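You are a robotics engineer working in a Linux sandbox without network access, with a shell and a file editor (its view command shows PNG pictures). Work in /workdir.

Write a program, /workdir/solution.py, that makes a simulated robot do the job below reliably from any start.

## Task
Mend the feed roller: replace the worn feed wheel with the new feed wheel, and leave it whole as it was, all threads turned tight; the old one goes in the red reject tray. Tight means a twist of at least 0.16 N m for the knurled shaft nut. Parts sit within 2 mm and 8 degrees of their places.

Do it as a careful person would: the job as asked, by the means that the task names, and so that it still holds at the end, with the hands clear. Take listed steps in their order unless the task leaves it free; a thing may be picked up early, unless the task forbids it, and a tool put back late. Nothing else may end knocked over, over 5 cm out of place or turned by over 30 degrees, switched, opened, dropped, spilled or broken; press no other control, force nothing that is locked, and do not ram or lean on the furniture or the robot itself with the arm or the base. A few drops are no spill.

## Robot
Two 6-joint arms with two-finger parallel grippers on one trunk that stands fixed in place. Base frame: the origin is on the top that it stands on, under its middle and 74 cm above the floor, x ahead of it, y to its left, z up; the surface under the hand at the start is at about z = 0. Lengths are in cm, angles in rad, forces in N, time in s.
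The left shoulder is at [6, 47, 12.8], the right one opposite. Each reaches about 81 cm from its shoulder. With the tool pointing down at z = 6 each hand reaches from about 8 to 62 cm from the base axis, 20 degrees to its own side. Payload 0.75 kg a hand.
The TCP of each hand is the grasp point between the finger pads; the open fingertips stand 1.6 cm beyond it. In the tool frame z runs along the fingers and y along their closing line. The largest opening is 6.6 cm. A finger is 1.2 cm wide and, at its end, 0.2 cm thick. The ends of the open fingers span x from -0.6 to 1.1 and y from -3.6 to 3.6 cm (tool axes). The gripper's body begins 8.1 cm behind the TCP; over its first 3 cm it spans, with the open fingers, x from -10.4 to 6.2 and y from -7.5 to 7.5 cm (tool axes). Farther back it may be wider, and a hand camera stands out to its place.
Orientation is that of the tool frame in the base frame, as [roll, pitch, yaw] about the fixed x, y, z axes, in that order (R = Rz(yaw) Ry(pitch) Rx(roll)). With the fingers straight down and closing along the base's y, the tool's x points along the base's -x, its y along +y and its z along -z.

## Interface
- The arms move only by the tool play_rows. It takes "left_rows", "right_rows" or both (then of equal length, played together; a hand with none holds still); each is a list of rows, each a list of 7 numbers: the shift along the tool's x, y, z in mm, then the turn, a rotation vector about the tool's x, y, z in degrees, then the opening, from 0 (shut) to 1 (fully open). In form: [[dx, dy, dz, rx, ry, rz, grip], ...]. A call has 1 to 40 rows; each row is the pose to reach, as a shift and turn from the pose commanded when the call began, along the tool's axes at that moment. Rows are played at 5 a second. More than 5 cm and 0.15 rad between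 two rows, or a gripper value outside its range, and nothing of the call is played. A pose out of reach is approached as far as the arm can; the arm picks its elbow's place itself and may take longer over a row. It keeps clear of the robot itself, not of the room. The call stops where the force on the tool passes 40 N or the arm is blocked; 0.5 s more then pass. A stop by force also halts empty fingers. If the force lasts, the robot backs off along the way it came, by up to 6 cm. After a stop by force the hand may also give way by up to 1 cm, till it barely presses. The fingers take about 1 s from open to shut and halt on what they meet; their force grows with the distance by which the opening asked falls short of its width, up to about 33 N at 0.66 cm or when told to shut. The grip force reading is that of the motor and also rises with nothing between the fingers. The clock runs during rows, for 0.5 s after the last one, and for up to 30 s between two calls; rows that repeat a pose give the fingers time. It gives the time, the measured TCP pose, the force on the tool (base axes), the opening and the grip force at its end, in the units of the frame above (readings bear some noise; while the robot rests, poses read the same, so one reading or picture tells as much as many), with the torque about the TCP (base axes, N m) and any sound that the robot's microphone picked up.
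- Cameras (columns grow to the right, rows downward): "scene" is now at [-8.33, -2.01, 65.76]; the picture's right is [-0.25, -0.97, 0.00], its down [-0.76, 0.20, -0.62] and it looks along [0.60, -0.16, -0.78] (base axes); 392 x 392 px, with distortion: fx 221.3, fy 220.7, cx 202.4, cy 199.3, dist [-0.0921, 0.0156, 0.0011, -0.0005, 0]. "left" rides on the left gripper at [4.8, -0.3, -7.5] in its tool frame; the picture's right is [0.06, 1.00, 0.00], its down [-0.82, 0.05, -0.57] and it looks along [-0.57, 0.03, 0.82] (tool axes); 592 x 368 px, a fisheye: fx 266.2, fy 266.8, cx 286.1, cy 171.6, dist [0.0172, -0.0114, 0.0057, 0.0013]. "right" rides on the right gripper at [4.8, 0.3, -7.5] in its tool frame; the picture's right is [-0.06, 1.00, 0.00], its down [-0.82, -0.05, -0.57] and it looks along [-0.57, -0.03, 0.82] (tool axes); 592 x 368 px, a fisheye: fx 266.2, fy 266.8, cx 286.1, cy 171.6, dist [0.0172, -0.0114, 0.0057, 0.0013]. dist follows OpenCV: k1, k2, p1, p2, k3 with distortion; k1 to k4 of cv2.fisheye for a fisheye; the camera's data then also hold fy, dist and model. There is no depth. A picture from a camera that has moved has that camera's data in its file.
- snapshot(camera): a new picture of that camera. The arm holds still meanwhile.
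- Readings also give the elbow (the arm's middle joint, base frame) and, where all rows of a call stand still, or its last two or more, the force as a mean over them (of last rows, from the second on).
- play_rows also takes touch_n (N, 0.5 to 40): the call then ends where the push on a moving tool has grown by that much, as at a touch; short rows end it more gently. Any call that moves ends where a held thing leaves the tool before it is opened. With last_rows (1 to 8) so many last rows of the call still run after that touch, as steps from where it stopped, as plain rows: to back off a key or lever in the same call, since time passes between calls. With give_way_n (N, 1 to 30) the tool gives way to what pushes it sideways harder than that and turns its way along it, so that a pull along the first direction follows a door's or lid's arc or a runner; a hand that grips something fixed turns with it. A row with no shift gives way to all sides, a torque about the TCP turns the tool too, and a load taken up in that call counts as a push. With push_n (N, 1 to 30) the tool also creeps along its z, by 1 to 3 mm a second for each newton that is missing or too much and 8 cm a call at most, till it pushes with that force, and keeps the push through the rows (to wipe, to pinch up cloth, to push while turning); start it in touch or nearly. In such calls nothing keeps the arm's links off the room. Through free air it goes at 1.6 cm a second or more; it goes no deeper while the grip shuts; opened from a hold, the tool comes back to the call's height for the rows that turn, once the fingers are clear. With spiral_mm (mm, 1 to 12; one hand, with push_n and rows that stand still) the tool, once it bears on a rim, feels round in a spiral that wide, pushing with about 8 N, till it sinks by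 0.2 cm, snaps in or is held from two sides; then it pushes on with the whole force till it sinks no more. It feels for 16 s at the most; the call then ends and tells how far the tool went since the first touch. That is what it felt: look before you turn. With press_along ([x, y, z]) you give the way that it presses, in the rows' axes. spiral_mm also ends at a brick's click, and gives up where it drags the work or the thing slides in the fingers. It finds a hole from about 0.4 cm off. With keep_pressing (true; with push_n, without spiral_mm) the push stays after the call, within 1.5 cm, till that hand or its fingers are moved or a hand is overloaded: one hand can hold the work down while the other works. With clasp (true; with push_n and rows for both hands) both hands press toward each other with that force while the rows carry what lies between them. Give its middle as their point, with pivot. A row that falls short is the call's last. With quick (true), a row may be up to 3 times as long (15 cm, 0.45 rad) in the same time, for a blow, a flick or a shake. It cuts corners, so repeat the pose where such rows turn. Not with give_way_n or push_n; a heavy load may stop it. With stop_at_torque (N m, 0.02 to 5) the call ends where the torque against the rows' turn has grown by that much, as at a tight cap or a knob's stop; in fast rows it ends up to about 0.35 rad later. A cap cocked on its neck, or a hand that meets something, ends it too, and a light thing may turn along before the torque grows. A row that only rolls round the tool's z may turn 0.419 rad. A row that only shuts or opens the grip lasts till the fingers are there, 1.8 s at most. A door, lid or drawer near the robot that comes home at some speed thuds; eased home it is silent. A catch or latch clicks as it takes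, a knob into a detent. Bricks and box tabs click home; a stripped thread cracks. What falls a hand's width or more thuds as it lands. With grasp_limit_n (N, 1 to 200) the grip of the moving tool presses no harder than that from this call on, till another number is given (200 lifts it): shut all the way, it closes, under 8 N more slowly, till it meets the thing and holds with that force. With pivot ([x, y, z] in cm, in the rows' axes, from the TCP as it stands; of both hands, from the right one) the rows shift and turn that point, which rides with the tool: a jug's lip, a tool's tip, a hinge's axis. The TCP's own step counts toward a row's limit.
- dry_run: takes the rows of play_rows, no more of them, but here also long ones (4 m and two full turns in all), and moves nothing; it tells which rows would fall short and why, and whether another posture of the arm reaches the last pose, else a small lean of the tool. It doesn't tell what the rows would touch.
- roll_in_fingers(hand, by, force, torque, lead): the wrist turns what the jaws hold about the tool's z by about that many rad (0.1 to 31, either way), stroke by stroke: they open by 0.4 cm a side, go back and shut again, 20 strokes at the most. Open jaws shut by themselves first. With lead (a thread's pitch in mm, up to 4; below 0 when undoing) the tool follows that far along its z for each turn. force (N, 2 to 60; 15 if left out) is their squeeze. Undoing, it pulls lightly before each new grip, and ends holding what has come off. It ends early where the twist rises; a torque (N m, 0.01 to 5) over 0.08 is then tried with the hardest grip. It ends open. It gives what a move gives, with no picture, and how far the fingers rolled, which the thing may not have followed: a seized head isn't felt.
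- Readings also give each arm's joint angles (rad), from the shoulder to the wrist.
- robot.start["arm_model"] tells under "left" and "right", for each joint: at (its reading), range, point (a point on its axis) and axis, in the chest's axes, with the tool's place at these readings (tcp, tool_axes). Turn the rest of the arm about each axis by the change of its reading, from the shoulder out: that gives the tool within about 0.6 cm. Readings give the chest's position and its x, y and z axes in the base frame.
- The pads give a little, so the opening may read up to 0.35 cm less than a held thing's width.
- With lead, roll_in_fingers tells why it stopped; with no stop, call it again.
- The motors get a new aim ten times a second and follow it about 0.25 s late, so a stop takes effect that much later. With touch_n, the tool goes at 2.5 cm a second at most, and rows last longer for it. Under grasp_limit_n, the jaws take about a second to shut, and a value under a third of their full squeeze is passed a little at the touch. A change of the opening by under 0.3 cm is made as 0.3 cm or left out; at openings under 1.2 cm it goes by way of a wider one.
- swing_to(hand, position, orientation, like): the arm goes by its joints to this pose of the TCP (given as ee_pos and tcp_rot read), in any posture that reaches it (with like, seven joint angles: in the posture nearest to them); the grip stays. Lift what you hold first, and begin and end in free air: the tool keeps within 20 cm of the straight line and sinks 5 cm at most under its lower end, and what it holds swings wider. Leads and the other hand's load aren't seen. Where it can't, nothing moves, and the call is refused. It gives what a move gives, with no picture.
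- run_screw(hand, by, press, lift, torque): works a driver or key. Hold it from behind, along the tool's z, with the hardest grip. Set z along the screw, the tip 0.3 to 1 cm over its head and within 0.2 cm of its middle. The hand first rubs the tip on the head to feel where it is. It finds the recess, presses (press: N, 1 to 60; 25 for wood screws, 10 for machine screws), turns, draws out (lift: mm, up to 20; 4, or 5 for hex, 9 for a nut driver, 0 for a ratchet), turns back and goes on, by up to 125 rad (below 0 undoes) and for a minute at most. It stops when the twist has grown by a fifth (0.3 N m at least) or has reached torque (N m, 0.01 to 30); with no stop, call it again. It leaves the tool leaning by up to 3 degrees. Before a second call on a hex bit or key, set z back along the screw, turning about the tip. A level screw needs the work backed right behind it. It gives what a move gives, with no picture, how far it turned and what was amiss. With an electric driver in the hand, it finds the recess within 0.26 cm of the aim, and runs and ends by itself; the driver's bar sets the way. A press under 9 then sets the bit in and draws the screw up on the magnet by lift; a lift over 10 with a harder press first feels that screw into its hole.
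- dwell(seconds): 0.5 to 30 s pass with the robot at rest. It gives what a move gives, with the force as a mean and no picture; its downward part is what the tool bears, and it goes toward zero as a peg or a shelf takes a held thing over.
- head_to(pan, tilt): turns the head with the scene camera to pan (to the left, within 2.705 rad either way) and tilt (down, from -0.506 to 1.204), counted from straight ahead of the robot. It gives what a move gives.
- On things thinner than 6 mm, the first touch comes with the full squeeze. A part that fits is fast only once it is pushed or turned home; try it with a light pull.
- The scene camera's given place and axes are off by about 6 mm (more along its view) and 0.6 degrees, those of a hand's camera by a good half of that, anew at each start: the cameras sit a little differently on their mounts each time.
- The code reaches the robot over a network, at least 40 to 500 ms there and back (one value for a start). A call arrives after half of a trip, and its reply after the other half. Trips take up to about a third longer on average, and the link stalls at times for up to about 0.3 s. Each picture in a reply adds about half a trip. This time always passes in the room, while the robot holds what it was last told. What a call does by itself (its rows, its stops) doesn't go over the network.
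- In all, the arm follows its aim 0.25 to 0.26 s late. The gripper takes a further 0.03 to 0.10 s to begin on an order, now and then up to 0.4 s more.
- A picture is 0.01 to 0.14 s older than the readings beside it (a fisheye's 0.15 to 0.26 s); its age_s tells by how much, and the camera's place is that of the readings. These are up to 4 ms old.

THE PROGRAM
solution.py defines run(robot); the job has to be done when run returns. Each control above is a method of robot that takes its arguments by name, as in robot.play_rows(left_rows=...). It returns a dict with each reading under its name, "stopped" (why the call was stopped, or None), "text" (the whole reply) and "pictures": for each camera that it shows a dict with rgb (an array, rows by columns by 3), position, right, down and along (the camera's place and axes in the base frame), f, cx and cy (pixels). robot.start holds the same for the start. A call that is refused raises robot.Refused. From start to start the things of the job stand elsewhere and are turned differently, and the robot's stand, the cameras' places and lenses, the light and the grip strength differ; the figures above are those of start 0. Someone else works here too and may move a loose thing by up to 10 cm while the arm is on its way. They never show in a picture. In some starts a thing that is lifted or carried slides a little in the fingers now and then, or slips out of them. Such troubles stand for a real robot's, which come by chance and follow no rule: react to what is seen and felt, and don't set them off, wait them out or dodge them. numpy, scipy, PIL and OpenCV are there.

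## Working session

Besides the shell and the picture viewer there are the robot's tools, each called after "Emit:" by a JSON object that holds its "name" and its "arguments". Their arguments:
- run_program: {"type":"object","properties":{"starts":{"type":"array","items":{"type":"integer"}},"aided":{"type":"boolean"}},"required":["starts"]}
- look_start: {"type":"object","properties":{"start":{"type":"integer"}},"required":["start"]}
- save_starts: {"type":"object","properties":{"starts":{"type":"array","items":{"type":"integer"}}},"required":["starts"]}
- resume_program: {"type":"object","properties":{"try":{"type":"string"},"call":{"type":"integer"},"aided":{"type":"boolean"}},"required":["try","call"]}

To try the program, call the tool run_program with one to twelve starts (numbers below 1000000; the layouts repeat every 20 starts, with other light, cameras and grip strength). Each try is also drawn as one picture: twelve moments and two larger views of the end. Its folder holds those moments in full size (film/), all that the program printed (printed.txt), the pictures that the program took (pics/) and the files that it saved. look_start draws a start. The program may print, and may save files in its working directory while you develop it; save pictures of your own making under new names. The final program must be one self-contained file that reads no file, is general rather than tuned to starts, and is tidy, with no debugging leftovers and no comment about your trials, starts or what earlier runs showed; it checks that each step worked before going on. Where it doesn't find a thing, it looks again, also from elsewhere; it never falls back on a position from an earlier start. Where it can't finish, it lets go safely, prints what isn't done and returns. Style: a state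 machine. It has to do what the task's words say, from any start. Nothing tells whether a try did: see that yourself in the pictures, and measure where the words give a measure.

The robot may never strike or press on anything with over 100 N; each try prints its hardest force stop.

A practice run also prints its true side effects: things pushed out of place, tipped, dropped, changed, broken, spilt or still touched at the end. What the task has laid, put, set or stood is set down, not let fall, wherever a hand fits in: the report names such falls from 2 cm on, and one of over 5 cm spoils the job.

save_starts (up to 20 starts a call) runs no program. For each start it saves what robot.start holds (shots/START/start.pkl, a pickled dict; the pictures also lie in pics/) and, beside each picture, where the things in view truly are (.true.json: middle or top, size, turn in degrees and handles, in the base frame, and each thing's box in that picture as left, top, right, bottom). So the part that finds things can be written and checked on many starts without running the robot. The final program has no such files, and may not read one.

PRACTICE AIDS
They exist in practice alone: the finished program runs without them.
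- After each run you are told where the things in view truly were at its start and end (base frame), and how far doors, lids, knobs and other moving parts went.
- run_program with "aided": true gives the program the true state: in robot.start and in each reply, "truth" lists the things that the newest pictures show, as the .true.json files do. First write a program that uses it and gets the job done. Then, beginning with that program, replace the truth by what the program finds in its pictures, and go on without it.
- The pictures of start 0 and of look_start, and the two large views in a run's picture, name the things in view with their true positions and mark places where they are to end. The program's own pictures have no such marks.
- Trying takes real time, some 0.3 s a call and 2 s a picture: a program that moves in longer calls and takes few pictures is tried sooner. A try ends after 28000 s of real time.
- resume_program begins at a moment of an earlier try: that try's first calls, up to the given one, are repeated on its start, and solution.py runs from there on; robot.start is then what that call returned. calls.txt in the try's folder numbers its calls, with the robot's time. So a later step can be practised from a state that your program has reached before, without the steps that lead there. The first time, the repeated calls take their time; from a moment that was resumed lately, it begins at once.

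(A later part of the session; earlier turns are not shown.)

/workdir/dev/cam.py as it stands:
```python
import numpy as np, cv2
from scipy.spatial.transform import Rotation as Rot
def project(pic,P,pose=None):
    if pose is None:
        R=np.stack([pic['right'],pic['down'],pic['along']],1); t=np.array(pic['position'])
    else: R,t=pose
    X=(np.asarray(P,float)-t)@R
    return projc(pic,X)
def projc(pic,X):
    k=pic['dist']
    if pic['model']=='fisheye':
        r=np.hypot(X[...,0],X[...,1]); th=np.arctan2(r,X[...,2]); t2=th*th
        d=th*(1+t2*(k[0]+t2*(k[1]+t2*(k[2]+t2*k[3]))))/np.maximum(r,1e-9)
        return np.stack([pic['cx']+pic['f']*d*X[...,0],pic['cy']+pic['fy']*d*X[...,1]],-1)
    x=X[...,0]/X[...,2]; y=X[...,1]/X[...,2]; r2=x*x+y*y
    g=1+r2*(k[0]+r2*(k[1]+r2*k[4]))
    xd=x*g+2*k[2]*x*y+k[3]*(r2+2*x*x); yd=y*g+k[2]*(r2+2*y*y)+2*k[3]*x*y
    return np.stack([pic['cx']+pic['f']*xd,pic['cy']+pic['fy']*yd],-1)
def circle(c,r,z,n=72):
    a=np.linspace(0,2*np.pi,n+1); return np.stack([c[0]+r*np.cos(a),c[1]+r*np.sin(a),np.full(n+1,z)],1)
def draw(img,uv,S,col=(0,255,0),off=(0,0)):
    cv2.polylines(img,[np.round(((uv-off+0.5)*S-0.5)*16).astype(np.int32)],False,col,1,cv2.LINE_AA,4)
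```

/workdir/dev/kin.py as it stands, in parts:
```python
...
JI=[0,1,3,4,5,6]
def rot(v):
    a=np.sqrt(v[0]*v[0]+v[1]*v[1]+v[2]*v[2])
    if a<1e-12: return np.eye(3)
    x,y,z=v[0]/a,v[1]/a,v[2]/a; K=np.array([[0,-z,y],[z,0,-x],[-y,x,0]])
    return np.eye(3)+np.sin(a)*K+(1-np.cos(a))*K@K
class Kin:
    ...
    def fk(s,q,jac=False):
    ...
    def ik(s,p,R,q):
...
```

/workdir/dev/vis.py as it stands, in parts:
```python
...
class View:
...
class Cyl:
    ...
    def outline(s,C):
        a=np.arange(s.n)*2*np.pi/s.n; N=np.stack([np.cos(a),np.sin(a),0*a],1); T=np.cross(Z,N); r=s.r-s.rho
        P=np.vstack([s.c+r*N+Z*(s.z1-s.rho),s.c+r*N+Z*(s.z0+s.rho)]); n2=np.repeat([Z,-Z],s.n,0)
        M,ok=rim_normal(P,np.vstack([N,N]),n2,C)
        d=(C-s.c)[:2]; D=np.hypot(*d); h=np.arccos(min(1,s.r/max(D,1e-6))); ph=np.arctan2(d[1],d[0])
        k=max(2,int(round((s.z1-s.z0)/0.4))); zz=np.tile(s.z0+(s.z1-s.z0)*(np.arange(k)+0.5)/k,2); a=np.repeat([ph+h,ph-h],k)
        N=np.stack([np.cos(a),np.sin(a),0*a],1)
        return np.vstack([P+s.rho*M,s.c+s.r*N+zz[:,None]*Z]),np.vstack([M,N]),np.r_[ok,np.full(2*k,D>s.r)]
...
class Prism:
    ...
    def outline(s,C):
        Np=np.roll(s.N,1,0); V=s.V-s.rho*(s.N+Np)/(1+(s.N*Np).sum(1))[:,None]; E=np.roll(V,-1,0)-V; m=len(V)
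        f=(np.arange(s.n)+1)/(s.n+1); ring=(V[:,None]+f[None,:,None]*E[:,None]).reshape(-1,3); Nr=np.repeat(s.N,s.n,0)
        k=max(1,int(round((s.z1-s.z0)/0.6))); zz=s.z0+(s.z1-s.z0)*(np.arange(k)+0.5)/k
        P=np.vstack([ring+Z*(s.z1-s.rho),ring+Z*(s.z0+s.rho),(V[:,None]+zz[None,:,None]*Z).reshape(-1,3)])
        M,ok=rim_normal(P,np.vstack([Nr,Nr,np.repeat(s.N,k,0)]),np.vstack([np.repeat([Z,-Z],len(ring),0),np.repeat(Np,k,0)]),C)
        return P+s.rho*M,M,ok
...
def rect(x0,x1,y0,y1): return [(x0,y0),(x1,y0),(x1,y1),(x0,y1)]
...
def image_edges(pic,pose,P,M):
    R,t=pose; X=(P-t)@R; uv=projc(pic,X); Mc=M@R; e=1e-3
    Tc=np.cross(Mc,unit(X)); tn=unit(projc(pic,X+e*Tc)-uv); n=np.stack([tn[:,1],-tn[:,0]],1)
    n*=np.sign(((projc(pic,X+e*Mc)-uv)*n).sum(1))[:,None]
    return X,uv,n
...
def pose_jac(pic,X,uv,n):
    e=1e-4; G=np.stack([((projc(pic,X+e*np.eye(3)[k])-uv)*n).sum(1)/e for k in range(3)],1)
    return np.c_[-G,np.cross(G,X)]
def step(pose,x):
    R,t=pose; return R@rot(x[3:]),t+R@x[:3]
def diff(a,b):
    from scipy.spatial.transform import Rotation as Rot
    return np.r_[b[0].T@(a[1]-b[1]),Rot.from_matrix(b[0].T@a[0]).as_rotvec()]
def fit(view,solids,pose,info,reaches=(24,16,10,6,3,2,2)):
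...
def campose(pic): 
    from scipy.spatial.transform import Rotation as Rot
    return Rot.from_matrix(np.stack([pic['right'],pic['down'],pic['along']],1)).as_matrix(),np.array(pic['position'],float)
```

View /tmp/a.png

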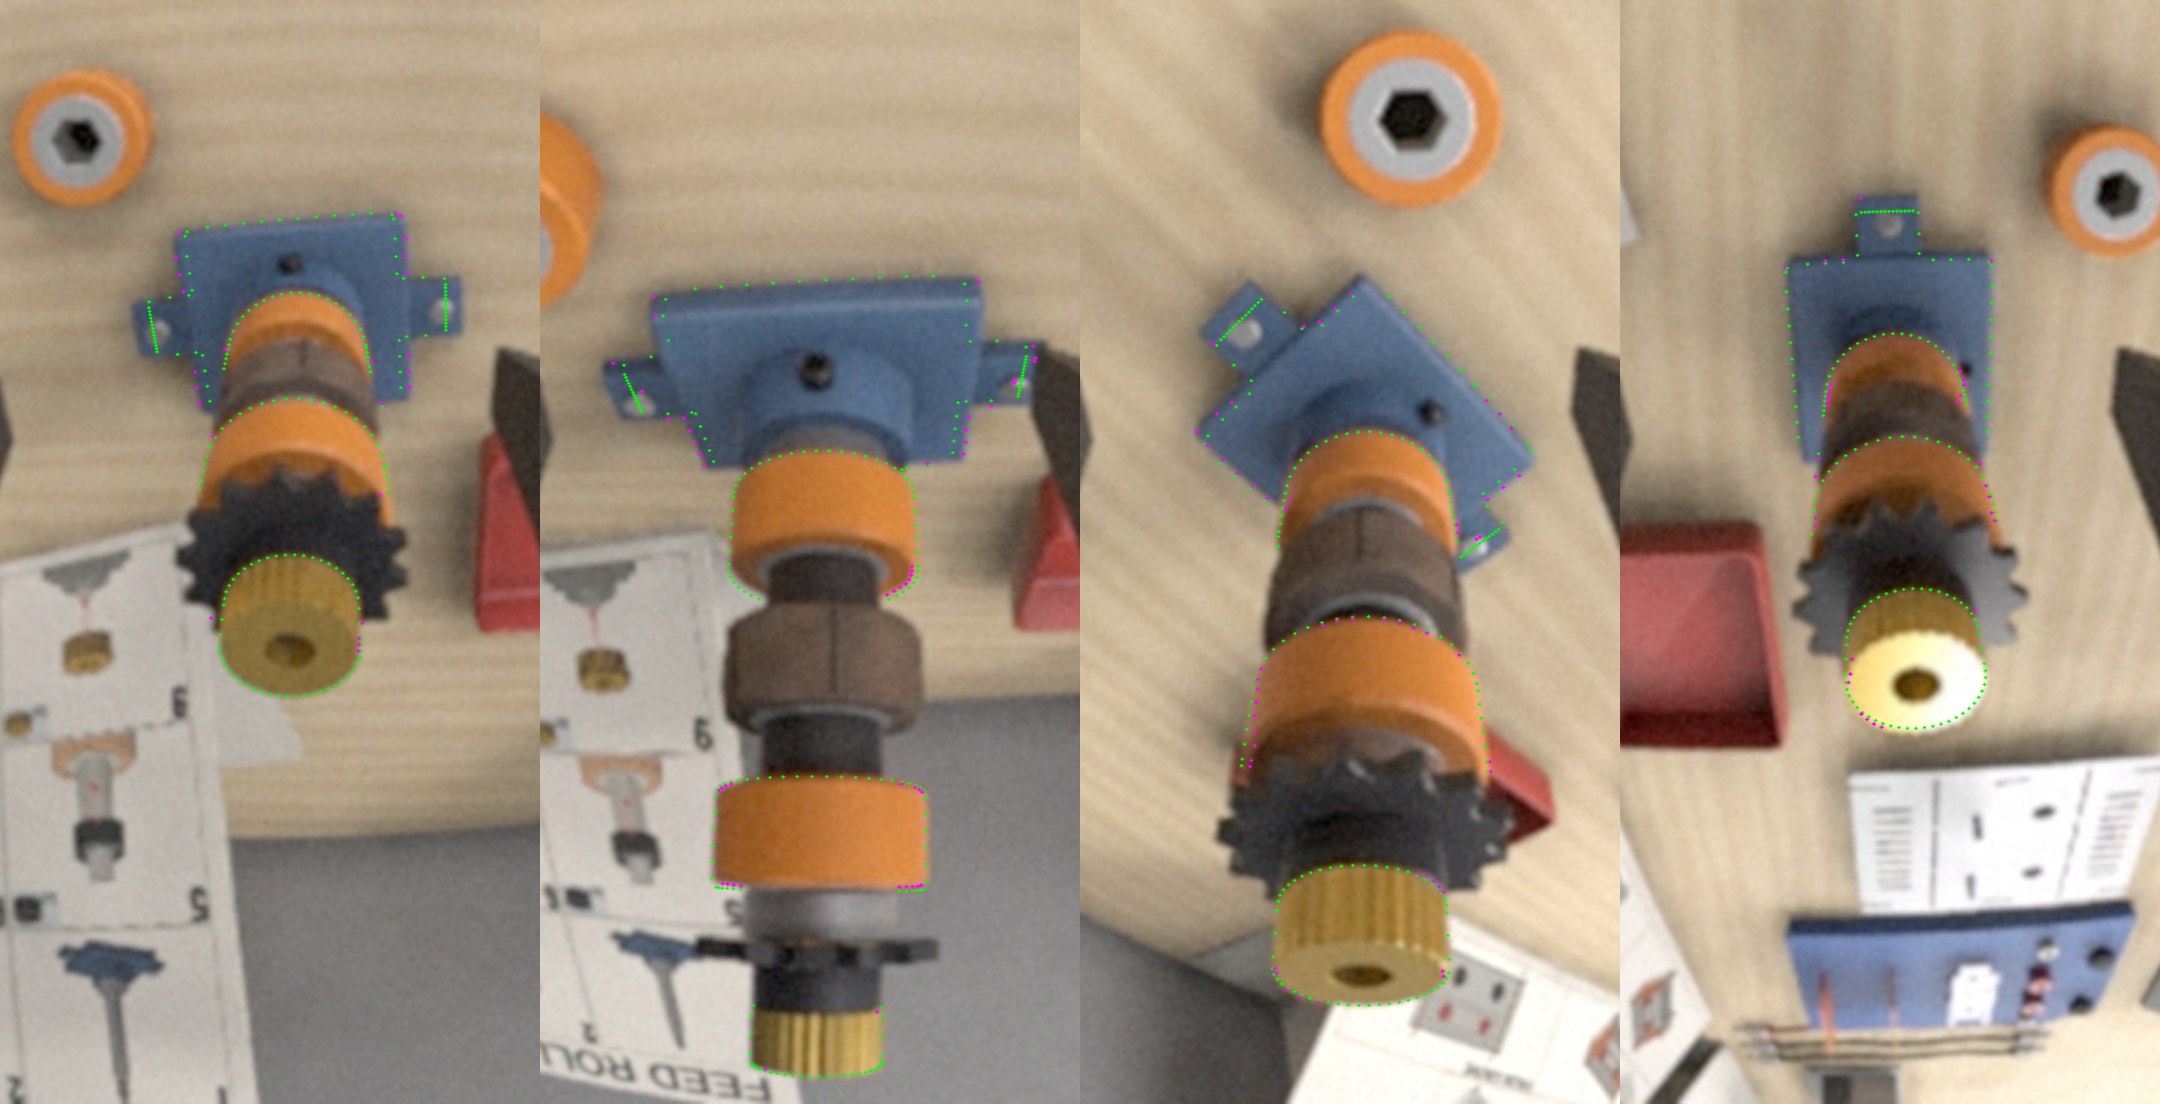

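```bash
cd /workdir; cat > dev/ba1.py <<'EOF'
import sys; sys.path.insert(0,'/workdir/dev')
from vis import *
import pickle,time
np.set_printoptions(precision=3,suppress=True,linewidth=220)
G=dict(px=4.0,py=4.0,ph=1.2,pr=0.1,ew=1.2,el=6.7,eh=0.5,wr=2.5,wrho=0.12,nr=1.5,n0=17.6,n1=19,w0=0.0,w1=0.0,f=0,fy=0,cx=0,cy=0,k1=0)
SIG=dict(px=.3,py=.3,ph=.3,pr=0.05,ew=.3,el=.3,eh=.2,wr=0.05,wrho=0.1,nr=0.05,n0=0.02,n1=0.02,w0=0.1,w1=0.1,f=3,fy=3,cx=3,cy=3,k1=0.02)
def model(g):
    return [Prism(rect(-g['px'],g['px'],-g['py'],g['py']),0,g['ph'],'blue',g['pr']),Prism(rect(-g['ew'],g['ew'],-g['el'],g['el']),0,g['eh'],'blue',0.05,n=14),Cyl(2.3,1.2,3.3,'blue',0.1,use=False),Cyl(1.75,3.3,4.4,'grey',use=False),
 Cyl(g['wr'],4.4+g['w0'],6.8+g['w1'],'orange',g['wrho']),Cyl(1.5,6.8,8.4,'black',use=False),Cyl(2.45,8.4,10.8,'brown',use=False),Cyl(1.5,10.8,12.4,'black',use=False),Cyl(g['wr'],12.4+g['w0'],14.8+g['w1'],'orange',g['wrho']),
 Cyl(1.75,14.8,16,'grey',use=False),Cyl(2.85,16,16.4,'black',use=False),Cyl(1.5,16,17.6,'black',use=False),Cyl(g['nr'],g['n0'],g['n1'],'gold',0.05)]
def intr(p,g):
    q=dict(p); 
    for k in('f','fy','cx','cy'): q[k]=p[k]+g[k]
    q['dist']=p['dist']+[g['k1'],0,0,0]; return q
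for run in sys.argv[1:]:
    V=[]
    L=pickle.load(open(f'runs/{run}/log.pkl','rb'))
    for n,k,o in L:
        if 'right_ee_pos' in o: last=o
        if 'right' in o['pictures'] and n!='start':
            p=o['pictures']['right']; R,t=campose(p); V.append(dict(v=View(p),pic=p,read=(R,t),pose=(R,t-[39.6,-14.5,0]),o=last))
    if '5' in run[4:]: V=V[:24]
    g=dict(G); keys=list(G)
    for it in range(5):
        S=model(g); A=np.diag([1/SIG[k]**2 for k in keys]); b=np.array([(G[k]-g[k])/SIG[k]**2 for k in keys]); med=[]
        Sd=[]
        for k in keys: g2=dict(g); g2[k]+=1e-3; Sd.append((model(g2),g2))
        for w in V:
            w['v'].pic=intr(w['pic'],g)
            w['pose'],inf=fit(w['v'],S,w['pose'],np.diag([1,1,1,300,300,300.]),(24,16,10,6,3,2,2) if it==0 else (2,2)); w['inf']=inf
            m=np.median(abs(inf['res'])); med.append(m); w['ok']=m<0.5 and len(inf['res'])>50
            if not w['ok']: continue
            P,M,ok,idx=outline(S,w['pose'][1]); s=inf['sel']; X,uv,n=image_edges(w['v'].pic,w['pose'],P[s],M[s]); r=((inf['e']-uv)*n).sum(1)
            J=pose_jac(w['v'].pic,X,uv,n); Jg=[]
            for S2,g2 in Sd:
                P2=outline(S2,w['pose'][1])[0]
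                if len(P2)!=len(P): Jg.append(0*r); continue
                Jg.append(((projc(intr(w['pic'],g2),(P2[s]-w['pose'][1])@w['pose'][0])-uv)*n).sum(1)/1e-3)
            Jg=np.array(Jg).T; wt=1/(1+(r/0.6)**2)**2/0.5**2; Hi=np.linalg.inv(J.T@(J*wt[:,None])+1e-3*np.eye(6)); B=Jg.T@(J*wt[:,None])
            A+=Jg.T@(Jg*wt[:,None])-B@Hi@B.T; b+=Jg.T@(wt*r)-B@Hi@J.T@(wt*r)
        x=np.linalg.solve(A,b)
        for k,d in zip(keys,x): g[k]+=d
    print(run,np.median(med),sum(w['ok'] for w in V),{k:round(float(v),3) for k,v in g.items()})
    print('   sd',np.sqrt(np.diag(np.linalg.inv(A))))
    pickle.dump([dict(read=w['read'],pose=w['pose'],H=w['inf']['H'],o=w['o'],ok=w['ok']) for w in V],open(f'/tmp/poses_{run}.pkl','wb'))
EOF
python3 dev/ba1.py 004_start0 004_start5 004_start12
```

```text
004_start0 0.20496756558232165 32 {'px': 3.927, 'py': 4.24, 'ph': 1.241, 'pr': 0.164, 'ew': 1.17, 'el': 6.682, 'eh': 0.802, 'wr': 2.494, 'wrho': 0.202, 'nr': 1.491, 'n0': 17.591, 'n1': 18.984, 'w0': 0.001, 'w1': -0.104, 'f': -0.359, 'fy': -0.065, 'cx': -1.881, 'cy': 4.103, 'k1': -0.0}
   sd [0.012 0.016 0.029 0.027 0.008 0.016 0.024 0.007 0.022 0.005 0.013 0.013 0.02  0.015 0.955 0.944 1.275 2.089 0.003]
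004_start5 0.20003266876750048 24 {'px': 3.931, 'py': 4.237, 'ph': 1.158, 'pr': 0.139, 'ew': 1.183, 'el': 6.684, 'eh': 0.755, 'wr': 2.492, 'wrho': 0.187, 'nr': 1.488, 'n0': 17.595, 'n1': 18.98, 'w0': 0.028, 'w1': -0.1, 'f': 0.424, 'fy': 0.701, 'cx': -4.489, 'cy': 1.707, 'k1': -0.001}
   sd [0.012 0.017 0.034 0.03  0.008 0.017 0.026 0.007 0.025 0.006 0.013 0.014 0.021 0.019 1.1   1.09  1.373 2.198 0.004]
004_start12 0.17779800064206666 32 {'px': 3.923, 'py': 4.231, 'ph': 1.215, 'pr': 0.148, 'ew': 1.171, 'el': 6.676, 'eh': 0.801, 'wr': 2.501, 'wrho': 0.21, 'nr': 1.497, 'n0': 17.595, 'n1': 18.977, 'w0': 0.011, 'w1': -0.098, 'f': 0.607, 'fy': 1.157, 'cx': -3.368, 'cy': 6.406, 'k1': 0.005}
   sd [0.011 0.016 0.028 0.027 0.008 0.015 0.023 0.006 0.02  0.005 0.012 0.013 0.018 0.015 0.946 0.94  1.257 2.109 0.003]
```

```bash
cd /workdir; cat > dev/kfit.py <<'EOF'
import sys; sys.path.insert(0,'/workdir/dev')
from vis import *
from kin import *
import pickle,time,os
from scipy.optimize import least_squares
np.set_printoptions(precision=3,suppress=True,linewidth=220)
S=[Prism(rect(-3.93,3.93,-4.235,4.235),0,1.2,'blue',0.15),Prism(rect(-1.175,1.175,-6.68,6.68),0,0.8,'blue',0.05,n=14),Cyl(2.3,1.2,3.3,'blue',0.1,use=False),Cyl(1.75,3.3,4.4,'grey',use=False),
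 Cyl(2.497,4.41,6.7,'orange',0.2),Cyl(1.5,6.8,8.4,'black',use=False),Cyl(2.45,8.4,10.8,'brown',use=False),Cyl(1.5,10.8,12.4,'black',use=False),Cyl(2.497,12.41,14.7,'orange',0.2),
 Cyl(1.75,14.8,16,'grey',use=False),Cyl(2.85,16,16.4,'black',use=False),Cyl(1.5,16,17.6,'black',use=False),Cyl(1.492,17.595,18.98,'gold',0.05)]
def load(run):
    f=f'/tmp/p2_{run}.pkl'
    if os.path.exists(f): return pickle.load(open(f,'rb'))
    V=[]; L=pickle.load(open(f'runs/{run}/log.pkl','rb')); K=Kin(L[0][2]); prev=None; last=None
    for n,k,o in L:
        if 'right_ee_pos' in o: prev=last; last=o
        if 'right' in o['pictures'] and n!='start':
            p=o['pictures']['right']; R,t=campose(p); pose,inf=fit(View(p),S,(R,t-[39.6,-14.5,0]),np.diag([1,1,1,300,300,300.]))
            V.append(dict(read=(R,t),pose=(pose[0],pose[1]+[39.6,-14.5,0]),H=inf['H'],o=last,prev=prev))
    if '5' in run[4:]: V=V[:24]
    pickle.dump((K,V),open(f,'wb')); return K,V
if __name__=='__main__':
  for run in sys.argv[1:]:
    K,V=load(run)
    Ms=[]
    for w in V:
        q=np.array(w['o']['right_joint angles'])[JI]; p,R=K.fk(q); w['qj']=q; Ms.append(np.r_[R.T@(w['read'][1]-p),Rot.from_matrix(R.T@w['read'][0]).as_rotvec()])
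    Ms=np.array(Ms); m=Ms.mean(0); print(run,'mount',m.round(4),'sd',Ms.std(0).round(4)); Rm=rot(m[3:]); tm=m[:3]
    for w in V:
        R=w['read'][0]@Rm.T; w['q']=K.ik(w['read'][1]-R@tm,R,w['qj']); w['L']=np.linalg.cholesky(np.linalg.inv(np.linalg.inv(w['H'])+np.diag([.01,.01,.01,.0005,.0005,.0005])**2)).T
        p,R,J,A,P=K.fk(w['q'],True)
        # gravity torque from point masses: upper arm, forearm, hand
        pts=[(0.5*(P[1]+P[2]),0.8,1),(0.5*(P[2]+P[4]),0.8,2),(P[4]+0.45*(p-P[4]),0.9,4)]
        w['tau']=np.array([sum(A[j]@np.cross(x-P[j],[0,0,-9.81*mm])/100 for x,mm,jj in pts if jj>=j) for j in range(6)])
        w['dir']=np.sign(w['qj']-np.array(w['prev']['right_joint angles'])[JI])
    print(' q cam - q joint',np.std([w['q']-w['qj'] for w in V],0).round(4))
    def res(x,use,raw=False):
        out=[]
        for w in V:
            q=w['q']+x[:6]+use[0]*x[15:21]*w['tau']+use[1]*x[21:27]*w['dir']+use[2]*x[27:33]*(w['q']-V[0]['q'])
            p,R=K.fk(q); pose=step((R@Rm,p+R@tm+x[12:15]),x[6:12]); d=diff(pose,w['pose']); out.append(d if raw else w['L']@d)
        if raw: return np.array(out)
        return np.r_[np.concatenate(out),x[:6]/0.05,x[6:9]/0.3,x[9:12]/0.02,x[12:15]/np.array([.05,.05,.05]),x[15:]/0.03]
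    for use in [(0,0,0),(1,0,0),(0,1,0),(0,0,1),(1,1,0),(1,1,1)]:
        r=least_squares(res,np.zeros(33),args=(use,)); x=r.x
        print(use,'chi',round(2*r.cost/len(V)/6,2),'rms',res(x,use,True).std(0).round(4))
        print('    off',x[:6],'mount',x[6:12],'base',x[12:15]); 
        for u,nm,sl in zip(use,('comp','dir','scale'),(slice(15,21),slice(21,27),slice(27,33))):
            if u: print('    ',nm,x[sl].round(4))
EOF
python3 dev/kfit.py 004_start0 004_start5 004_start12
```

```text
004_start0 mount [ 4.781  0.3   -7.42  -0.469 -0.497  1.575] sd [0.036 0.04  0.049 0.002 0.002 0.001]
 q cam - q joint [0.001 0.002 0.005 0.001 0.002 0.001]
(0, 0, 0) chi 1.7 rms [0.067 0.118 0.107 0.004 0.004 0.003]
    off [ 0.01   0.006 -0.007 -0.04   0.017 -0.025] mount [ 0.052  0.08  -0.538 -0.007  0.009  0.   ] base [ 0.107  0.135 -0.066]
(1, 0, 0) chi 1.41 rms [0.07  0.122 0.099 0.005 0.004 0.002]
    off [ 0.01   0.012  0.004 -0.039  0.017 -0.024] mount [ 0.057  0.055 -0.515 -0.008  0.009 -0.   ] base [0.054 0.084 0.008]
     comp [ 0.    -0.001 -0.004 -0.003  0.006  0.   ]
(0, 1, 0) chi 1.59 rms [0.07  0.118 0.11  0.004 0.004 0.003]
    off [ 0.011  0.006 -0.007 -0.04   0.017 -0.025] mount [ 0.05   0.089 -0.55  -0.007  0.009  0.   ] base [ 0.094  0.128 -0.066]
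     dir [-0.     0.     0.    -0.     0.001 -0.001]
(0, 0, 1) chi 1.36 rms [0.063 0.096 0.12  0.004 0.004 0.002]
    off [ 0.01   0.009 -0.011 -0.039  0.018 -0.024] mount [ 0.058  0.068 -0.575 -0.008  0.009 -0.   ] base [ 0.061  0.086 -0.028]
     scale [0.001 0.002 0.005 0.008 0.006 0.003]
(1, 1, 0) chi 1.35 rms [0.072 0.122 0.099 0.005 0.004 0.003]
    off [ 0.01   0.012  0.004 -0.039  0.016 -0.025] mount [ 0.055  0.054 -0.509 -0.008  0.009 -0.   ] base [0.052 0.083 0.02 ]
     comp [ 0.    -0.001 -0.004 -0.001  0.006  0.   ]
     dir [-0.     0.     0.    -0.     0.    -0.001]
(1, 1, 1) chi 1.16 rms [0.055 0.098 0.104 0.004 0.003 0.002]
    off [ 0.01   0.025 -0.005 -0.039  0.016 -0.024] mount [ 0.059  0.047 -0.552 -0.008  0.008 -0.   ] base [0.074 0.098 0.024]
     comp [ 0.    -0.003 -0.001  0.002  0.006 -0.   ]
     dir [-0.     0.     0.    -0.     0.    -0.001]
     scale [0.001 0.015 0.004 0.007 0.006 0.003]
004_start5 mount [ 4.8    0.339 -7.412 -0.47  -0.499  1.576] sd [0.051 0.025 0.031 0.001 0.001 0.001]
 q cam - q joint [0.001 0.004 0.007 0.001 0.003 0.002]
(0, 0, 0) chi 1.06 rms [0.055 0.108 0.082 0.005 0.003 0.004]
    off [ 0.007  0.004 -0.008 -0.026  0.013  0.008] mount [-0.056 -0.249  0.165 -0.001 -0.002  0.002] base [ 0.069  0.06  -0.106]
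(1, 0, 0) chi 0.96 rms [0.055 0.106 0.078 0.005 0.003 0.004]
    off [ 0.007  0.011 -0.01  -0.026  0.013  0.009] mount [-0.057 -0.273  0.167 -0.002 -0.002  0.002] base [ 0.042  0.025 -0.05 ]
     comp [ 0.    -0.001  0.     0.001 -0.004  0.   ]
(0, 1, 0) chi 1.03 rms [0.057 0.107 0.081 0.005 0.003 0.004]
    off [ 0.007  0.004 -0.008 -0.026  0.013  0.008] mount [-0.057 -0.253  0.167 -0.001 -0.002  0.002] base [ 0.062  0.055 -0.094]
     dir [-0.    -0.     0.    -0.     0.    -0.001]
(0, 0, 1) chi 0.89 rms [0.054 0.096 0.083 0.004 0.003 0.004]
    off [ 0.007  0.005 -0.01  -0.026  0.013  0.01 ] mount [-0.049 -0.288  0.174 -0.002 -0.002  0.001] base [ 0.061  0.04  -0.044]
     scale [0.002 0.001 0.003 0.003 0.004 0.001]
(1, 1, 0) chi 0.92 rms [0.058 0.107 0.078 0.005 0.003 0.004]
    off [ 0.007  0.011 -0.012 -0.026  0.013  0.008] mount [-0.058 -0.278  0.176 -0.002 -0.002  0.002] base [ 0.034  0.021 -0.042]
     comp [-0.    -0.001  0.     0.002 -0.004 -0.   ]
     dir [-0.     0.     0.    -0.     0.    -0.001]
(1, 1, 1) chi 0.77 rms [0.051 0.087 0.089 0.004 0.003 0.004]
    off [ 0.007  0.031 -0.025 -0.025  0.014  0.009] mount [-0.048 -0.292  0.17  -0.003 -0.003  0.001] base [ 0.037  0.016 -0.039]
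     comp [-0.    -0.003  0.003  0.018  0.002 -0.   ]
     dir [-0.     0.     0.    -0.     0.    -0.001]
     scale [0.001 0.019 0.004 0.015 0.007 0.001]
004_start12 mount [ 4.797  0.241 -7.406 -0.47  -0.497  1.575] sd [0.044 0.058 0.088 0.002 0.002 0.001]
 q cam - q joint [0.001 0.006 0.014 0.002 0.007 0.002]
(0, 0, 0) chi 8.33 rms [0.12  0.317 0.126 0.013 0.005 0.009]
    off [-0.003 -0.006  0.009  0.034 -0.047 -0.033] mount [-0.268  0.386 -0.555 -0.006 -0.003 -0.002] base [-0.51  -0.349  0.123]
(1, 0, 0) chi 7.39 rms [0.12  0.305 0.128 0.013 0.005 0.009]
    off [-0.003 -0.016 -0.004  0.034 -0.046 -0.033] mount [-0.27   0.47  -0.658 -0.006 -0.003 -0.001] base [-0.408 -0.25  -0.089]
     comp [-0.     0.001  0.004  0.002 -0.016  0.   ]
(0, 1, 0) chi 7.98 rms [0.116 0.319 0.127 0.013 0.005 0.009]
    off [-0.003 -0.007  0.009  0.034 -0.046 -0.033] mount [-0.266  0.386 -0.533 -0.006 -0.003 -0.002] base [-0.491 -0.341  0.108]
     dir [ 0.     0.001 -0.001 -0.    -0.001 -0.002]
(0, 0, 1) chi 6.53 rms [0.15  0.346 0.149 0.014 0.007 0.01 ]
    off [-0.003 -0.022  0.022  0.033 -0.043 -0.034] mount [-0.282  0.262 -0.264 -0.005 -0.002 -0.001] base [-0.245 -0.063  0.045]
     scale [ 0.014  0.009 -0.005 -0.014 -0.011 -0.004]
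(1, 1, 0) chi 7.23 rms [0.117 0.307 0.122 0.013 0.005 0.009]
    off [-0.003 -0.013 -0.005  0.034 -0.046 -0.033] mount [-0.266  0.48  -0.663 -0.006 -0.003 -0.001] base [-0.413 -0.264 -0.103]
     comp [-0.     0.001  0.004  0.    -0.017 -0.   ]
     dir [ 0.     0.001 -0.    -0.    -0.001 -0.001]
(1, 1, 1) chi 5.86 rms [0.155 0.336 0.146 0.013 0.006 0.01 ]
    off [-0.003 -0.027  0.007  0.033 -0.039 -0.034] mount [-0.276  0.325 -0.322 -0.005 -0.002 -0.001] base [-0.283 -0.102 -0.118]
     comp [-0.     0.001  0.002 -0.044 -0.021 -0.   ]
     dir [ 0.     0.001 -0.    -0.     0.    -0.001]
     scale [ 0.016  0.005 -0.002 -0.039 -0.014 -0.004]
```

```bash
cd /workdir; cat > /tmp/t.py <<'EOF'
import sys; sys.path.insert(0,'/workdir/dev')
from kfit import *
for run in ['004_start12','004_start5']:
    K,V=load(run); m=np.array([4.79,0.31,-7.42,-0.469,-0.498,1.575]); Rm=rot(m[3:]); tm=m[:3]
    for w in V:
        w['qj']=np.array(w['o']['right_joint angles'])[JI]
        R=w['read'][0]@Rm.T; w['q']=K.ik(w['read'][1]-R@tm,R,w['qj']); w['L']=np.linalg.cholesky(np.linalg.inv(np.linalg.inv(w['H'])+np.diag([.01,.01,.01,.0005,.0005,.0005])**2)).T
    def res(x,raw=False):
        out=[]
        for w in V:
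            p,R=K.fk(w['q']+x[:6]); pose=step((R@Rm,p+R@tm+x[12:15]),x[6:12]); d=diff(pose,w['pose']); 
            if raw:
                tip=np.array([39.6,-14.5,19]); b=np.array([39.6,-14.5,0])
                f=lambda X:w['pose'][0]@((X-pose[1])@pose[0])+w['pose'][1]-X
                print((1000*(w['q']-w['qj'])).round(0),'|',(w['L']@d).round(1),'tip',f(tip).round(2),'base',f(b).round(2))
            out.append(w['L']@d)
        return np.r_[np.concatenate(out),x[:6]/0.05,x[6:9]/0.3,x[9:12]/0.02,x[12:15]/np.array([.05,.05,.05])]
    r=least_squares(res,np.zeros(15),loss='soft_l1'); print(r.x); res(r.x,True)
EOF
python3 /tmp/t.py
```

```text
[-0.014 -0.002  0.001  0.034 -0.043 -0.036 -0.283  0.444 -0.585 -0.006 -0.003 -0.002 -0.934 -0.073  0.015]
[-1. -1.  3.  3. -3. -0.] | [ 1.5 -0.2 -0.6 -0.5 -0.2 -0.2] tip [ 0.03 -0.04 -0.06] base [ 0.01 -0.03 -0.06]
[-2. -2.  6.  3. -3. -1.] | [-0.   2.   0.1 -1.1 -0.1 -0.4] tip [-0.   -0.01 -0.09] base [-0.06  0.   -0.09]
[-2. -1.  4.  1. -1. -3.] | [-1.4 -0.2 -0.4 -0.2  0.6 -0.1] tip [ 0.02  0.03 -0.02] base [ 0.01  0.01 -0.02]
[-2. -3.  5.  2. -4. -3.] | [ 0.1  0.1 -0.1 -1.  -0.2 -0.3] tip [ 0.07 -0.01 -0.11] base [-0.    0.   -0.11]
[-2. -1.  3.  2. -3. -2.] | [-0.3 -0.1  0.7  1.1  1.2 -0. ] tip [-0.09  0.01  0.04] base [-0.   -0.01  0.05]
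[-0. -1.  4.  1. -4. -1.] | [ 0.4  0.1  0.5  3.  -0.1  0.3] tip [-0.22  0.    0.01] base [ 0.05 -0.02  0.02]
[-2. -1.  3.  1. -2. -1.] | [-1.1 -1.2  1.8  2.5  2.   0.6] tip [-0.32  0.06  0.15] base [-0.06 -0.02  0.15]
[-3. -3.  2.  2. -3. -4.] | [-0.   0.1 -0.5 -0.6  0.7  0.4] tip [ 0.05  0.01 -0.06] base [ 0.01 -0.02 -0.06]
[-3. -1.  0.  3. -1. -3.] | [ 1.1  1.1 -0.6 -0.2 -0.5 -0.3] tip [ 0.02 -0.02 -0.06] base [-0.    0.   -0.06]
[-3. -1.  1.  3. -0. -2.] | [-1.5  0.4 -0.2 -1.  -0.8 -0.1] tip [ 0.01  0.04 -0.09] base [-0.05  0.03 -0.09]
[-3. -1.  1.  1. -0. -3.] | [ 0.1 -1.2 -0.8 -1.   0.  -0.1] tip [ 0.07  0.06 -0.07] base [ 0.03  0.02 -0.07]
[-3. -0. -1.  2. -1. -3.] | [ 0.6  0.4 -0.5 -1.3 -0.1 -0. ] tip [ 0.09  0.08 -0.21] base [ 0.02  0.   -0.21]
[-2.  0.  2.  3. -1. -4.] | [-0.2  0.4 -0.9  0.6  1.5 -0.3] tip [-0.01  0.02 -0.02] base [ 0.04 -0.01 -0.02]
[-4. -0.  2.  4. -2. -7.] | [-0.5  0.9  0.1  2.7  0.2  0.6] tip [-0.16 -0.09 -0.01] base [ 0.05  0.03 -0.01]
[-4. -1.  2.  4. -1. -5.] | [-0.6 -0.7 -0.   0.2  1.6  0.5] tip [-0.05  0.01  0.03] base [ 0.02 -0.01  0.03]
[-3. -1. -0.  1. -1. -4.] | [ 0.6  0.7 -1.1 -1.2 -0.4 -0.2] tip [ 0.09  0.06 -0.15] base [ 0.03  0.01 -0.15]
[-2.  1. -2.  1. -2. -3.] | [-0.2  0.3  1.3 -4.8 -0.7 -0.3] tip [ 0.    0.04 -0.05] base [-0.02 -0.48 -0.04]
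[-3. -0.  1.  3. -0. -3.] | [ 1.  -1.3 -0.3 -0.2 -0.7  1. ] tip [ 0.03  0.04 -0.02] base [-0.03  0.04 -0.02]
[-2. -0.  1.  2. -1. -2.] | [ 1.  -1.4 -0.4 -0.7 -0.6  0.1] tip [ 0.04  0.08 -0.06] base [ 0.01  0.03 -0.06]
[-1.  3. -5.  2.  1. -3.] | [-0.4  0.3 -0.5 -0.2 -0.7  0.1] tip [ 0.    0.05 -0.12] base [-0.03  0.02 -0.12]
[-2.  0. -1.  2. -0. -2.] | [-2.   1.4 -0.9  1.9  0.8  0. ] tip [ 0.   -0.06 -0.02] base [-0.07  0.12 -0.02]
[-2.  2. -6.  2.  2. -2.] | [-0.1 -0.3 -1.8  0.9  0.3  1. ] tip [ 0.   -0.01 -0.  ] base [-0.04  0.07 -0.  ]
[-1.  2. -4.  2.  1. -2.] | [-0.1 -0.4 -0.1 -0.2  0.5  0.3] tip [-0.02  0.01 -0.01] base [ 0.    0.01 -0.01]
[ -3.  19. -21.   1.   1.  -3.] | [29.6  6.   8.6 -5.  -0.4 -0.9] tip [0.74 0.73 0.26] base [ 1.39 -0.16  0.3 ]
[-1. -1.  3.  2. -3. -1.] | [-0.5 -1.2  0.2 -1.  -0.6  0.4] tip [ 0.03 -0.02 -0.01] base [ 0.01  0.02 -0.01]
[-1. -4.  7.  2. -3. -0.] | [ 0.2  0.3  0.2 -1.2 -0.1 -0.2] tip [ 0.02 -0.02 -0.07] base [-0.02  0.02 -0.07]
[-2. -4.  4.  2. -3. -2.] | [-0.3  1.3  0.8 -0.2  0.4 -0.4] tip [-0.02  0.03  0.01] base [-0.04  0.03  0.01]
[ -2. -23.  38.   3. -22.  -4.] | [-17.2  -7.5   2.8  -0.7  -3.9  -0.7] tip [0.28 0.24 0.35] base [0.37 0.39 0.35]
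[-2. -2.  3.  1. -4. -2.] | [ 0.5 -0.   0.4  2.4 -0.  -0.4] tip [-0.12  0.08  0.07] base [ 0.   -0.    0.07]
[ 0.  0.  1.  2. -1.  0.] | [ 2.   0.7 -2.5  2.3 -0.6 -1.3] tip [-0.13  0.08 -0.03] base [ 0.05 -0.11 -0.03]
[-0. -2.  4.  2. -4. -0.] | [ 0.6 -1.8  0.7  2.6 -0.5 -0.4] tip [-0.22  0.14  0.11] base [-0.   -0.    0.11]
[-2. -2.  5.  2. -2. -1.] | [ 0.2 -0.1  0.6  0.1 -0.2 -0.2] tip [-0.02  0.01  0.03] base [-0.01  0.01  0.03]
[ 0.007  0.004 -0.008 -0.025  0.013  0.008 -0.051 -0.246  0.171 -0.001 -0.002  0.001  0.084  0.046 -0.108]
[ 1. -2.  6.  1. -5.  2.] | [-1.5  0.6  1.3 -0.8  0.  -0. ] tip [-0.02  0.03  0.04] base [-0.05  0.03  0.04]
[ 1. -3.  6.  1. -2.  3.] | [ 0.2 -1.3  0.8 -0.8 -0.3 -0.1] tip [ 0.02 -0.01  0.03] base [-0.01  0.    0.03]
[ 1. -2.  3.  1. -3.  1.] | [ 0.3 -1.9  1.1 -0.3  0.4 -0.3] tip [ 0.01 -0.    0.05] base [-0.01 -0.01  0.05]
[ 1. -1.  0.  1. -2.  2.] | [ 2.7 -0.1  0.9 -1.   0.8  0.1] tip [ 0.02 -0.06 -0.02] base [-0.05 -0.07 -0.02]
[ 1. -1.  1.  1. -3.  1.] | [-0.9  0.8  1.3  1.1 -0.  -0.2] tip [-0.08  0.01  0.03] base [-0.03  0.02  0.03]
[ 3. -1.  2.  0. -0.  4.] | [-4.5  0.2 -0.6  1.7 -1.7 -0.4] tip [-0.13  0.05 -0.  ] base [0.06 0.12 0.  ]
[ 2.  0. -0.  0. -1.  3.] | [-0.3  0.5  1.1  1.6 -0.6 -0.4] tip [-0.21  0.01  0.07] base [-0.04  0.02  0.07]
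[ 1. -0.  2. -0. -1.  2.] | [ 0.8 -1.7  0.7 -0.3 -0.1  0.1] tip [ 0.02 -0.02  0.04] base [-0.   -0.01  0.04]
[ 0. -2.  2.  1. -3.  2.] | [ 0.3  0.4  0.3 -0.3 -0.7 -0. ] tip [ 0.   -0.01  0.  ] base [-0.02  0.    0.  ]
[ 2. -4.  5.  0. -3.  3.] | [ 1.7 -0.3  0.1 -0.4 -1.3 -0. ] tip [ 0.04 -0.03 -0.02] base [-0.01 -0.01 -0.02]
[ 1. -1.  1.  1. -1.  2.] | [ 0.3  0.6 -0.4 -0.4 -0.5 -0.4] tip [ 0.02  0.   -0.04] base [-0.    0.   -0.04]
[ 0. -1.  1. -0. -1.  1.] | [ 1.8  0.5 -0.3 -0.5 -0.6  0. ] tip [ 0.06 -0.02 -0.08] base [ 0.02 -0.02 -0.08]
[ 1. -1.  1.  1. -2.  1.] | [-1.9 -0.7 -1.   1.   0.7  0. ] tip [-0.04  0.02  0.01] base [0.02 0.04 0.01]
[ 1. -1.  1. -1. -2.  4.] | [-4.1  3.  -0.1  2.3  0.4  0.7] tip [-0.22 -0.06 -0.03] base [-0.04  0.05 -0.03]
[ 2. -2.  1. -0. -1.  4.] | [-0.2  0.3 -0.3  1.7 -0.1 -0.4] tip [-0.1  -0.1   0.04] base [0.01 0.01 0.04]
[ 1. -1.  2.  1. -2.  2.] | [ 1.3 -0.5 -0.7 -0.3 -0.6 -0.4] tip [ 0.06  0.   -0.04] base [ 0.03  0.01 -0.04]
[ 1. -2.  3.  1. -2.  1.] | [ 0.7 -0.7 -0.6  2.  -1.2  0.6] tip [ 0.02 -0.02  0.05] base [-0.06  0.13  0.05]
[ 1. -2.  4. -0. -3.  1.] | [ 0.3 -0.2  0.5  0.9 -1.   0.1] tip [ 0.01 -0.05  0.12] base [-0.03  0.01  0.12]
[ 0. -1.  1.  0. -2.  2.] | [-0.1  0.7 -0.7 -0.8  0.   0.6] tip [ 0.    0.06 -0.09] base [-0.01  0.   -0.09]
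[ 1.  0.  1.  0. -1.  2.] | [ 0.1  0.5 -0.5 -0.2  0.   0.1] tip [ 0.    0.03 -0.08] base [-0.    0.01 -0.08]
[ 2. -1.  0. -0. -2.  2.] | [0.1 0.4 0.5 2.5 0.9 1.3] tip [ 0.04 -0.08  0.19] base [-0.03  0.09  0.19]
[ 2. -2.  5.  0. -3.  3.] | [-0.4  0.1 -0.6  1.5  0.5  0.7] tip [ 0.02 -0.04  0.07] base [-0.02  0.05  0.07]
[ 1.  1.  1.  0. -2.  2.] | [-1.2 -0.5  0.3  0.7 -0.4  0.7] tip [ 0.01 -0.04  0.04] base [-0.03 -0.02  0.04]
[  1. -22.  45.   4. -22.   9.] | [ 0.8 -0.5 -0.4  1.2  0.6  0.8] tip [ 0.06 -0.05  0.14] base [0.01 0.05 0.14]
```

```bash
cd /workdir; cat > /tmp/t.py <<'EOF'
import sys; sys.path.insert(0,'/workdir/dev')
from kin import *
import pickle
np.set_printoptions(precision=3,suppress=True,linewidth=220)
def cmds(L):
    s=L[0][2]; K=Kin(s); p=np.array(s['right_ee_pos']); R=Rot.from_euler('xyz',s['right_tcp_rot']).as_matrix(); out=[]; qp=np.array(s['right_joint angles'])[JI]
    for n,k,o in L[1:]:
        if n!='play_rows': continue
        r=np.array(k['right_rows'][-1]); p=p+R@r[:3]/10; R=R@rot(np.radians(r[3:6])); q=np.array(o['right_joint angles'])[JI]
        qc=K.ik(p,R,q); _,_,J,A,P=K.fk(q,True); F=np.array(o.get('right_mean force',o['right_wrist_force']))
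        tau=J[:3].T@F/100+J[3:].T@np.array(o['right_moment'])
        out.append((q,qc-q,tau,np.sign(q-qp)*(abs(q-qp)>0.02))); qp=q
    return out
for run,N in [('003_start1',999),('004_start0',999),('004_start12',999),('004_start5',24)]:
    D=cmds(pickle.load(open(f'runs/{run}/log.pkl','rb')))[:N]; Q,E,T,S=[np.array(x) for x in zip(*D)]
    print(run)
    for j in range(6):
        ok=abs(E[:,j])<0.035
        A=np.c_[E[ok,j],np.ones(ok.sum())]; c=np.linalg.lstsq(A,T[ok,j],rcond=None)[0]
        s=f'  j{j} kp {c[0]:.1f} c {c[1]:.3f} resid {np.std(T[ok,j]-A@c):.3f}'
        if 'start1' != run[4:]: s+=f' | up: {1000*np.mean(E[ok&(S[:,j]>0),j]):.1f}+-{1000*np.std(E[ok&(S[:,j]>0),j]):.1f} down: {1000*np.mean(E[ok&(S[:,j]<0),j]):.1f}+-{1000*np.std(E[ok&(S[:,j]<0),j]):.1f}'
        print(s)
    if run=='004_start0':
        for q,e,t,s in D[:14]: print(q,(1000*e).round(0),t.round(2),s)
EOF
python3 /tmp/t.py
```

```text
003_start1
  j0 kp -31.3 c -0.077 resid 0.166
  j1 kp -13.5 c -0.025 resid 0.285
  j2 kp -97.1 c -0.137 resid 0.469
  j3 kp -5.9 c 0.008 resid 0.098
  j4 kp -25.4 c 0.127 resid 0.327
  j5 kp -0.9 c -0.001 resid 0.022
004_start0
  j0 kp -3.3 c 0.006 resid 0.158 | up: 1.8+-4.0 down: -2.6+-2.3
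  j1 kp 10.8 c 0.257 resid 0.349 | up: 9.7+-4.6 down: -17.1+-9.1
  j2 kp -142.9 c 0.130 resid 0.792 | up: 5.1+-3.8 down: -5.0+-4.2
  j3 kp -1.0 c 0.009 resid 0.068 | up: -3.2+-9.7 down: -10.4+-9.3
  j4 kp -10.7 c 0.015 resid 0.904 | up: 1.0+-3.0 down: -0.6+-13.4
  j5 kp -0.3 c -0.001 resid 0.022 | up: 4.8+-6.9 down: -3.2+-3.5
[0.764 0.363 1.026 0.    1.758 0.735] [-1.  5. -2.  1. -8.  1.] [ 0.03  0.65  1.54 -0.03  1.06 -0.01] [-1.  1. -1.  0. -1. -1.]
[0.813 0.396 0.801 0.    1.939 0.822] [ 3.  8. -7.  1.  5.  5.] [-0.08  0.46  1.49 -0.01  1.2  -0.02] [ 1.  1. -1.  0.  1.  1.]
[0.894 0.234 1.258 0.002 1.676 0.974] [  4. -30.   9.  -1.  -5.   5.] [-0.01  0.07 -1.45 -0.04 -1.14  0.  ] [ 1. -1.  1.  0. -1.  1.]
[0.848 0.281 0.88  0.159 2.061 1.077] [-5.  8. -2.  9.  2.  5.] [ 0.16  0.28  1.25 -0.03  0.94  0.  ] [-1.  1. -1.  1.  1.  1.]
[0.918 0.284 0.878 0.009 1.988 0.969] [  6. -10.  11.  -8.  -9.  -3.] [-0.1  -0.82 -1.15 -0.04 -0.55  0.02] [ 1.  0. -0. -1. -1. -1.]
[0.92  0.215 1.506 0.005 1.442 0.965] [  4. -20.   7.  -4.  -8.   1.] [ 0.03 -0.12 -1.17  0.07 -0.73  0.02] [ 0. -1.  1. -0. -1. -0.]
[ 1.185  0.129  1.904 -0.487  1.052  1.51 ] [  3. -23.   5.   2.  -2.   2.] [ 0.31  0.12 -1.22 -0.11 -0.79  0.02] [ 1. -1.  1. -1. -1.  1.]
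[ 1.18  -0.051  1.799 -0.318  1.255  1.122] [ -0. -20. -11.   2.   5.  -4.] [ 0.14  0.76  0.59  0.2  -0.05  0.03] [-0. -1. -1.  1.  1. -1.]
[0.929 0.136 1.286 0.002 1.712 1.005] [ -2.  12. -10.  -1.   6.   2.] [ 0.1   0.25  1.23  0.07  0.77 -0.02] [-1.  1. -1.  1.  1. -1.]
[ 0.756  0.382  0.997  0.     1.761 -0.063] [-2.  9. -9. -0.  2. -4.] [ 0.03  0.67  1.74  0.03  1.18 -0.02] [-1.  1. -1. -0.  1. -1.]
[ 0.756  0.342  0.944  0.     1.89  -0.063] [ -3. -35.   2.  -0.  -1.  -1.] [-0.08  0.85  0.5  -0.04 -0.09 -0.01] [ 0. -1. -1.  0.  1.  0.]
[ 0.782  0.122  1.407  0.     1.639 -0.068] [  6. -24.   2.  -0.  -4.  -1.] [-0.07 -0.04 -1.4  -0.13 -0.94 -0.06] [ 1. -1.  1.  0. -1. -0.]
[ 0.731  0.176  1.035  0.     2.101 -0.007] [ -1.  12. -10.  -1.   3.   4.] [ 0.04  0.04  1.07  0.04  0.77 -0.01] [-1.  1. -1.  0.  1.  1.]
[ 0.754  0.176  1.061  0.     1.936 -0.058] [  5. -29.  10.  -0. -12.  -5.] [-0.14 -0.25 -1.46 -0.05 -1.02  0.02] [ 1.  0.  1.  0. -1. -1.]
004_start12
  j0 kp -6.3 c -0.009 resid 0.160 | up: 0.4+-2.7 down: -3.1+-3.5
  j1 kp 8.2 c 0.319 resid 0.377 | up: 12.8+-8.2 down: -20.1+-7.5
  j2 kp -19.8 c -0.149 resid 1.264 | up: -1.8+-13.3 down: -10.7+-7.8
  j3 kp 1.6 c 0.002 resid 0.070 | up: 4.1+-8.3 down: -2.3+-10.4
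  j4 kp -6.7 c -0.031 resid 0.938 | up: 4.7+-9.0 down: 1.5+-10.1
  j5 kp 0.1 c 0.005 resid 0.026 | up: 4.5+-9.4 down: -2.5+-7.9
004_start5
  j0 kp -13.8 c -0.022 resid 0.102 | up: 2.5+-1.9 down: -4.1+-2.1
  j1 kp 2.3 c 0.300 resid 0.304 | up: 5.0+-10.4 down: -22.3+-6.2
  j2 kp -116.5 c -0.202 resid 0.635 | up: 5.6+-1.6 down: -8.5+-3.0
  j3 kp -1.7 c -0.012 resid 0.067 | up: 2.0+-1.6 down: -3.0+-6.7
  j4 kp 6.4 c -0.019 resid 0.745 | up: 2.9+-9.0 down: -3.6+-2.6
  j5 kp -1.0 c 0.003 resid 0.024 | up: 2.4+-3.8 down: -6.0+-1.8
```

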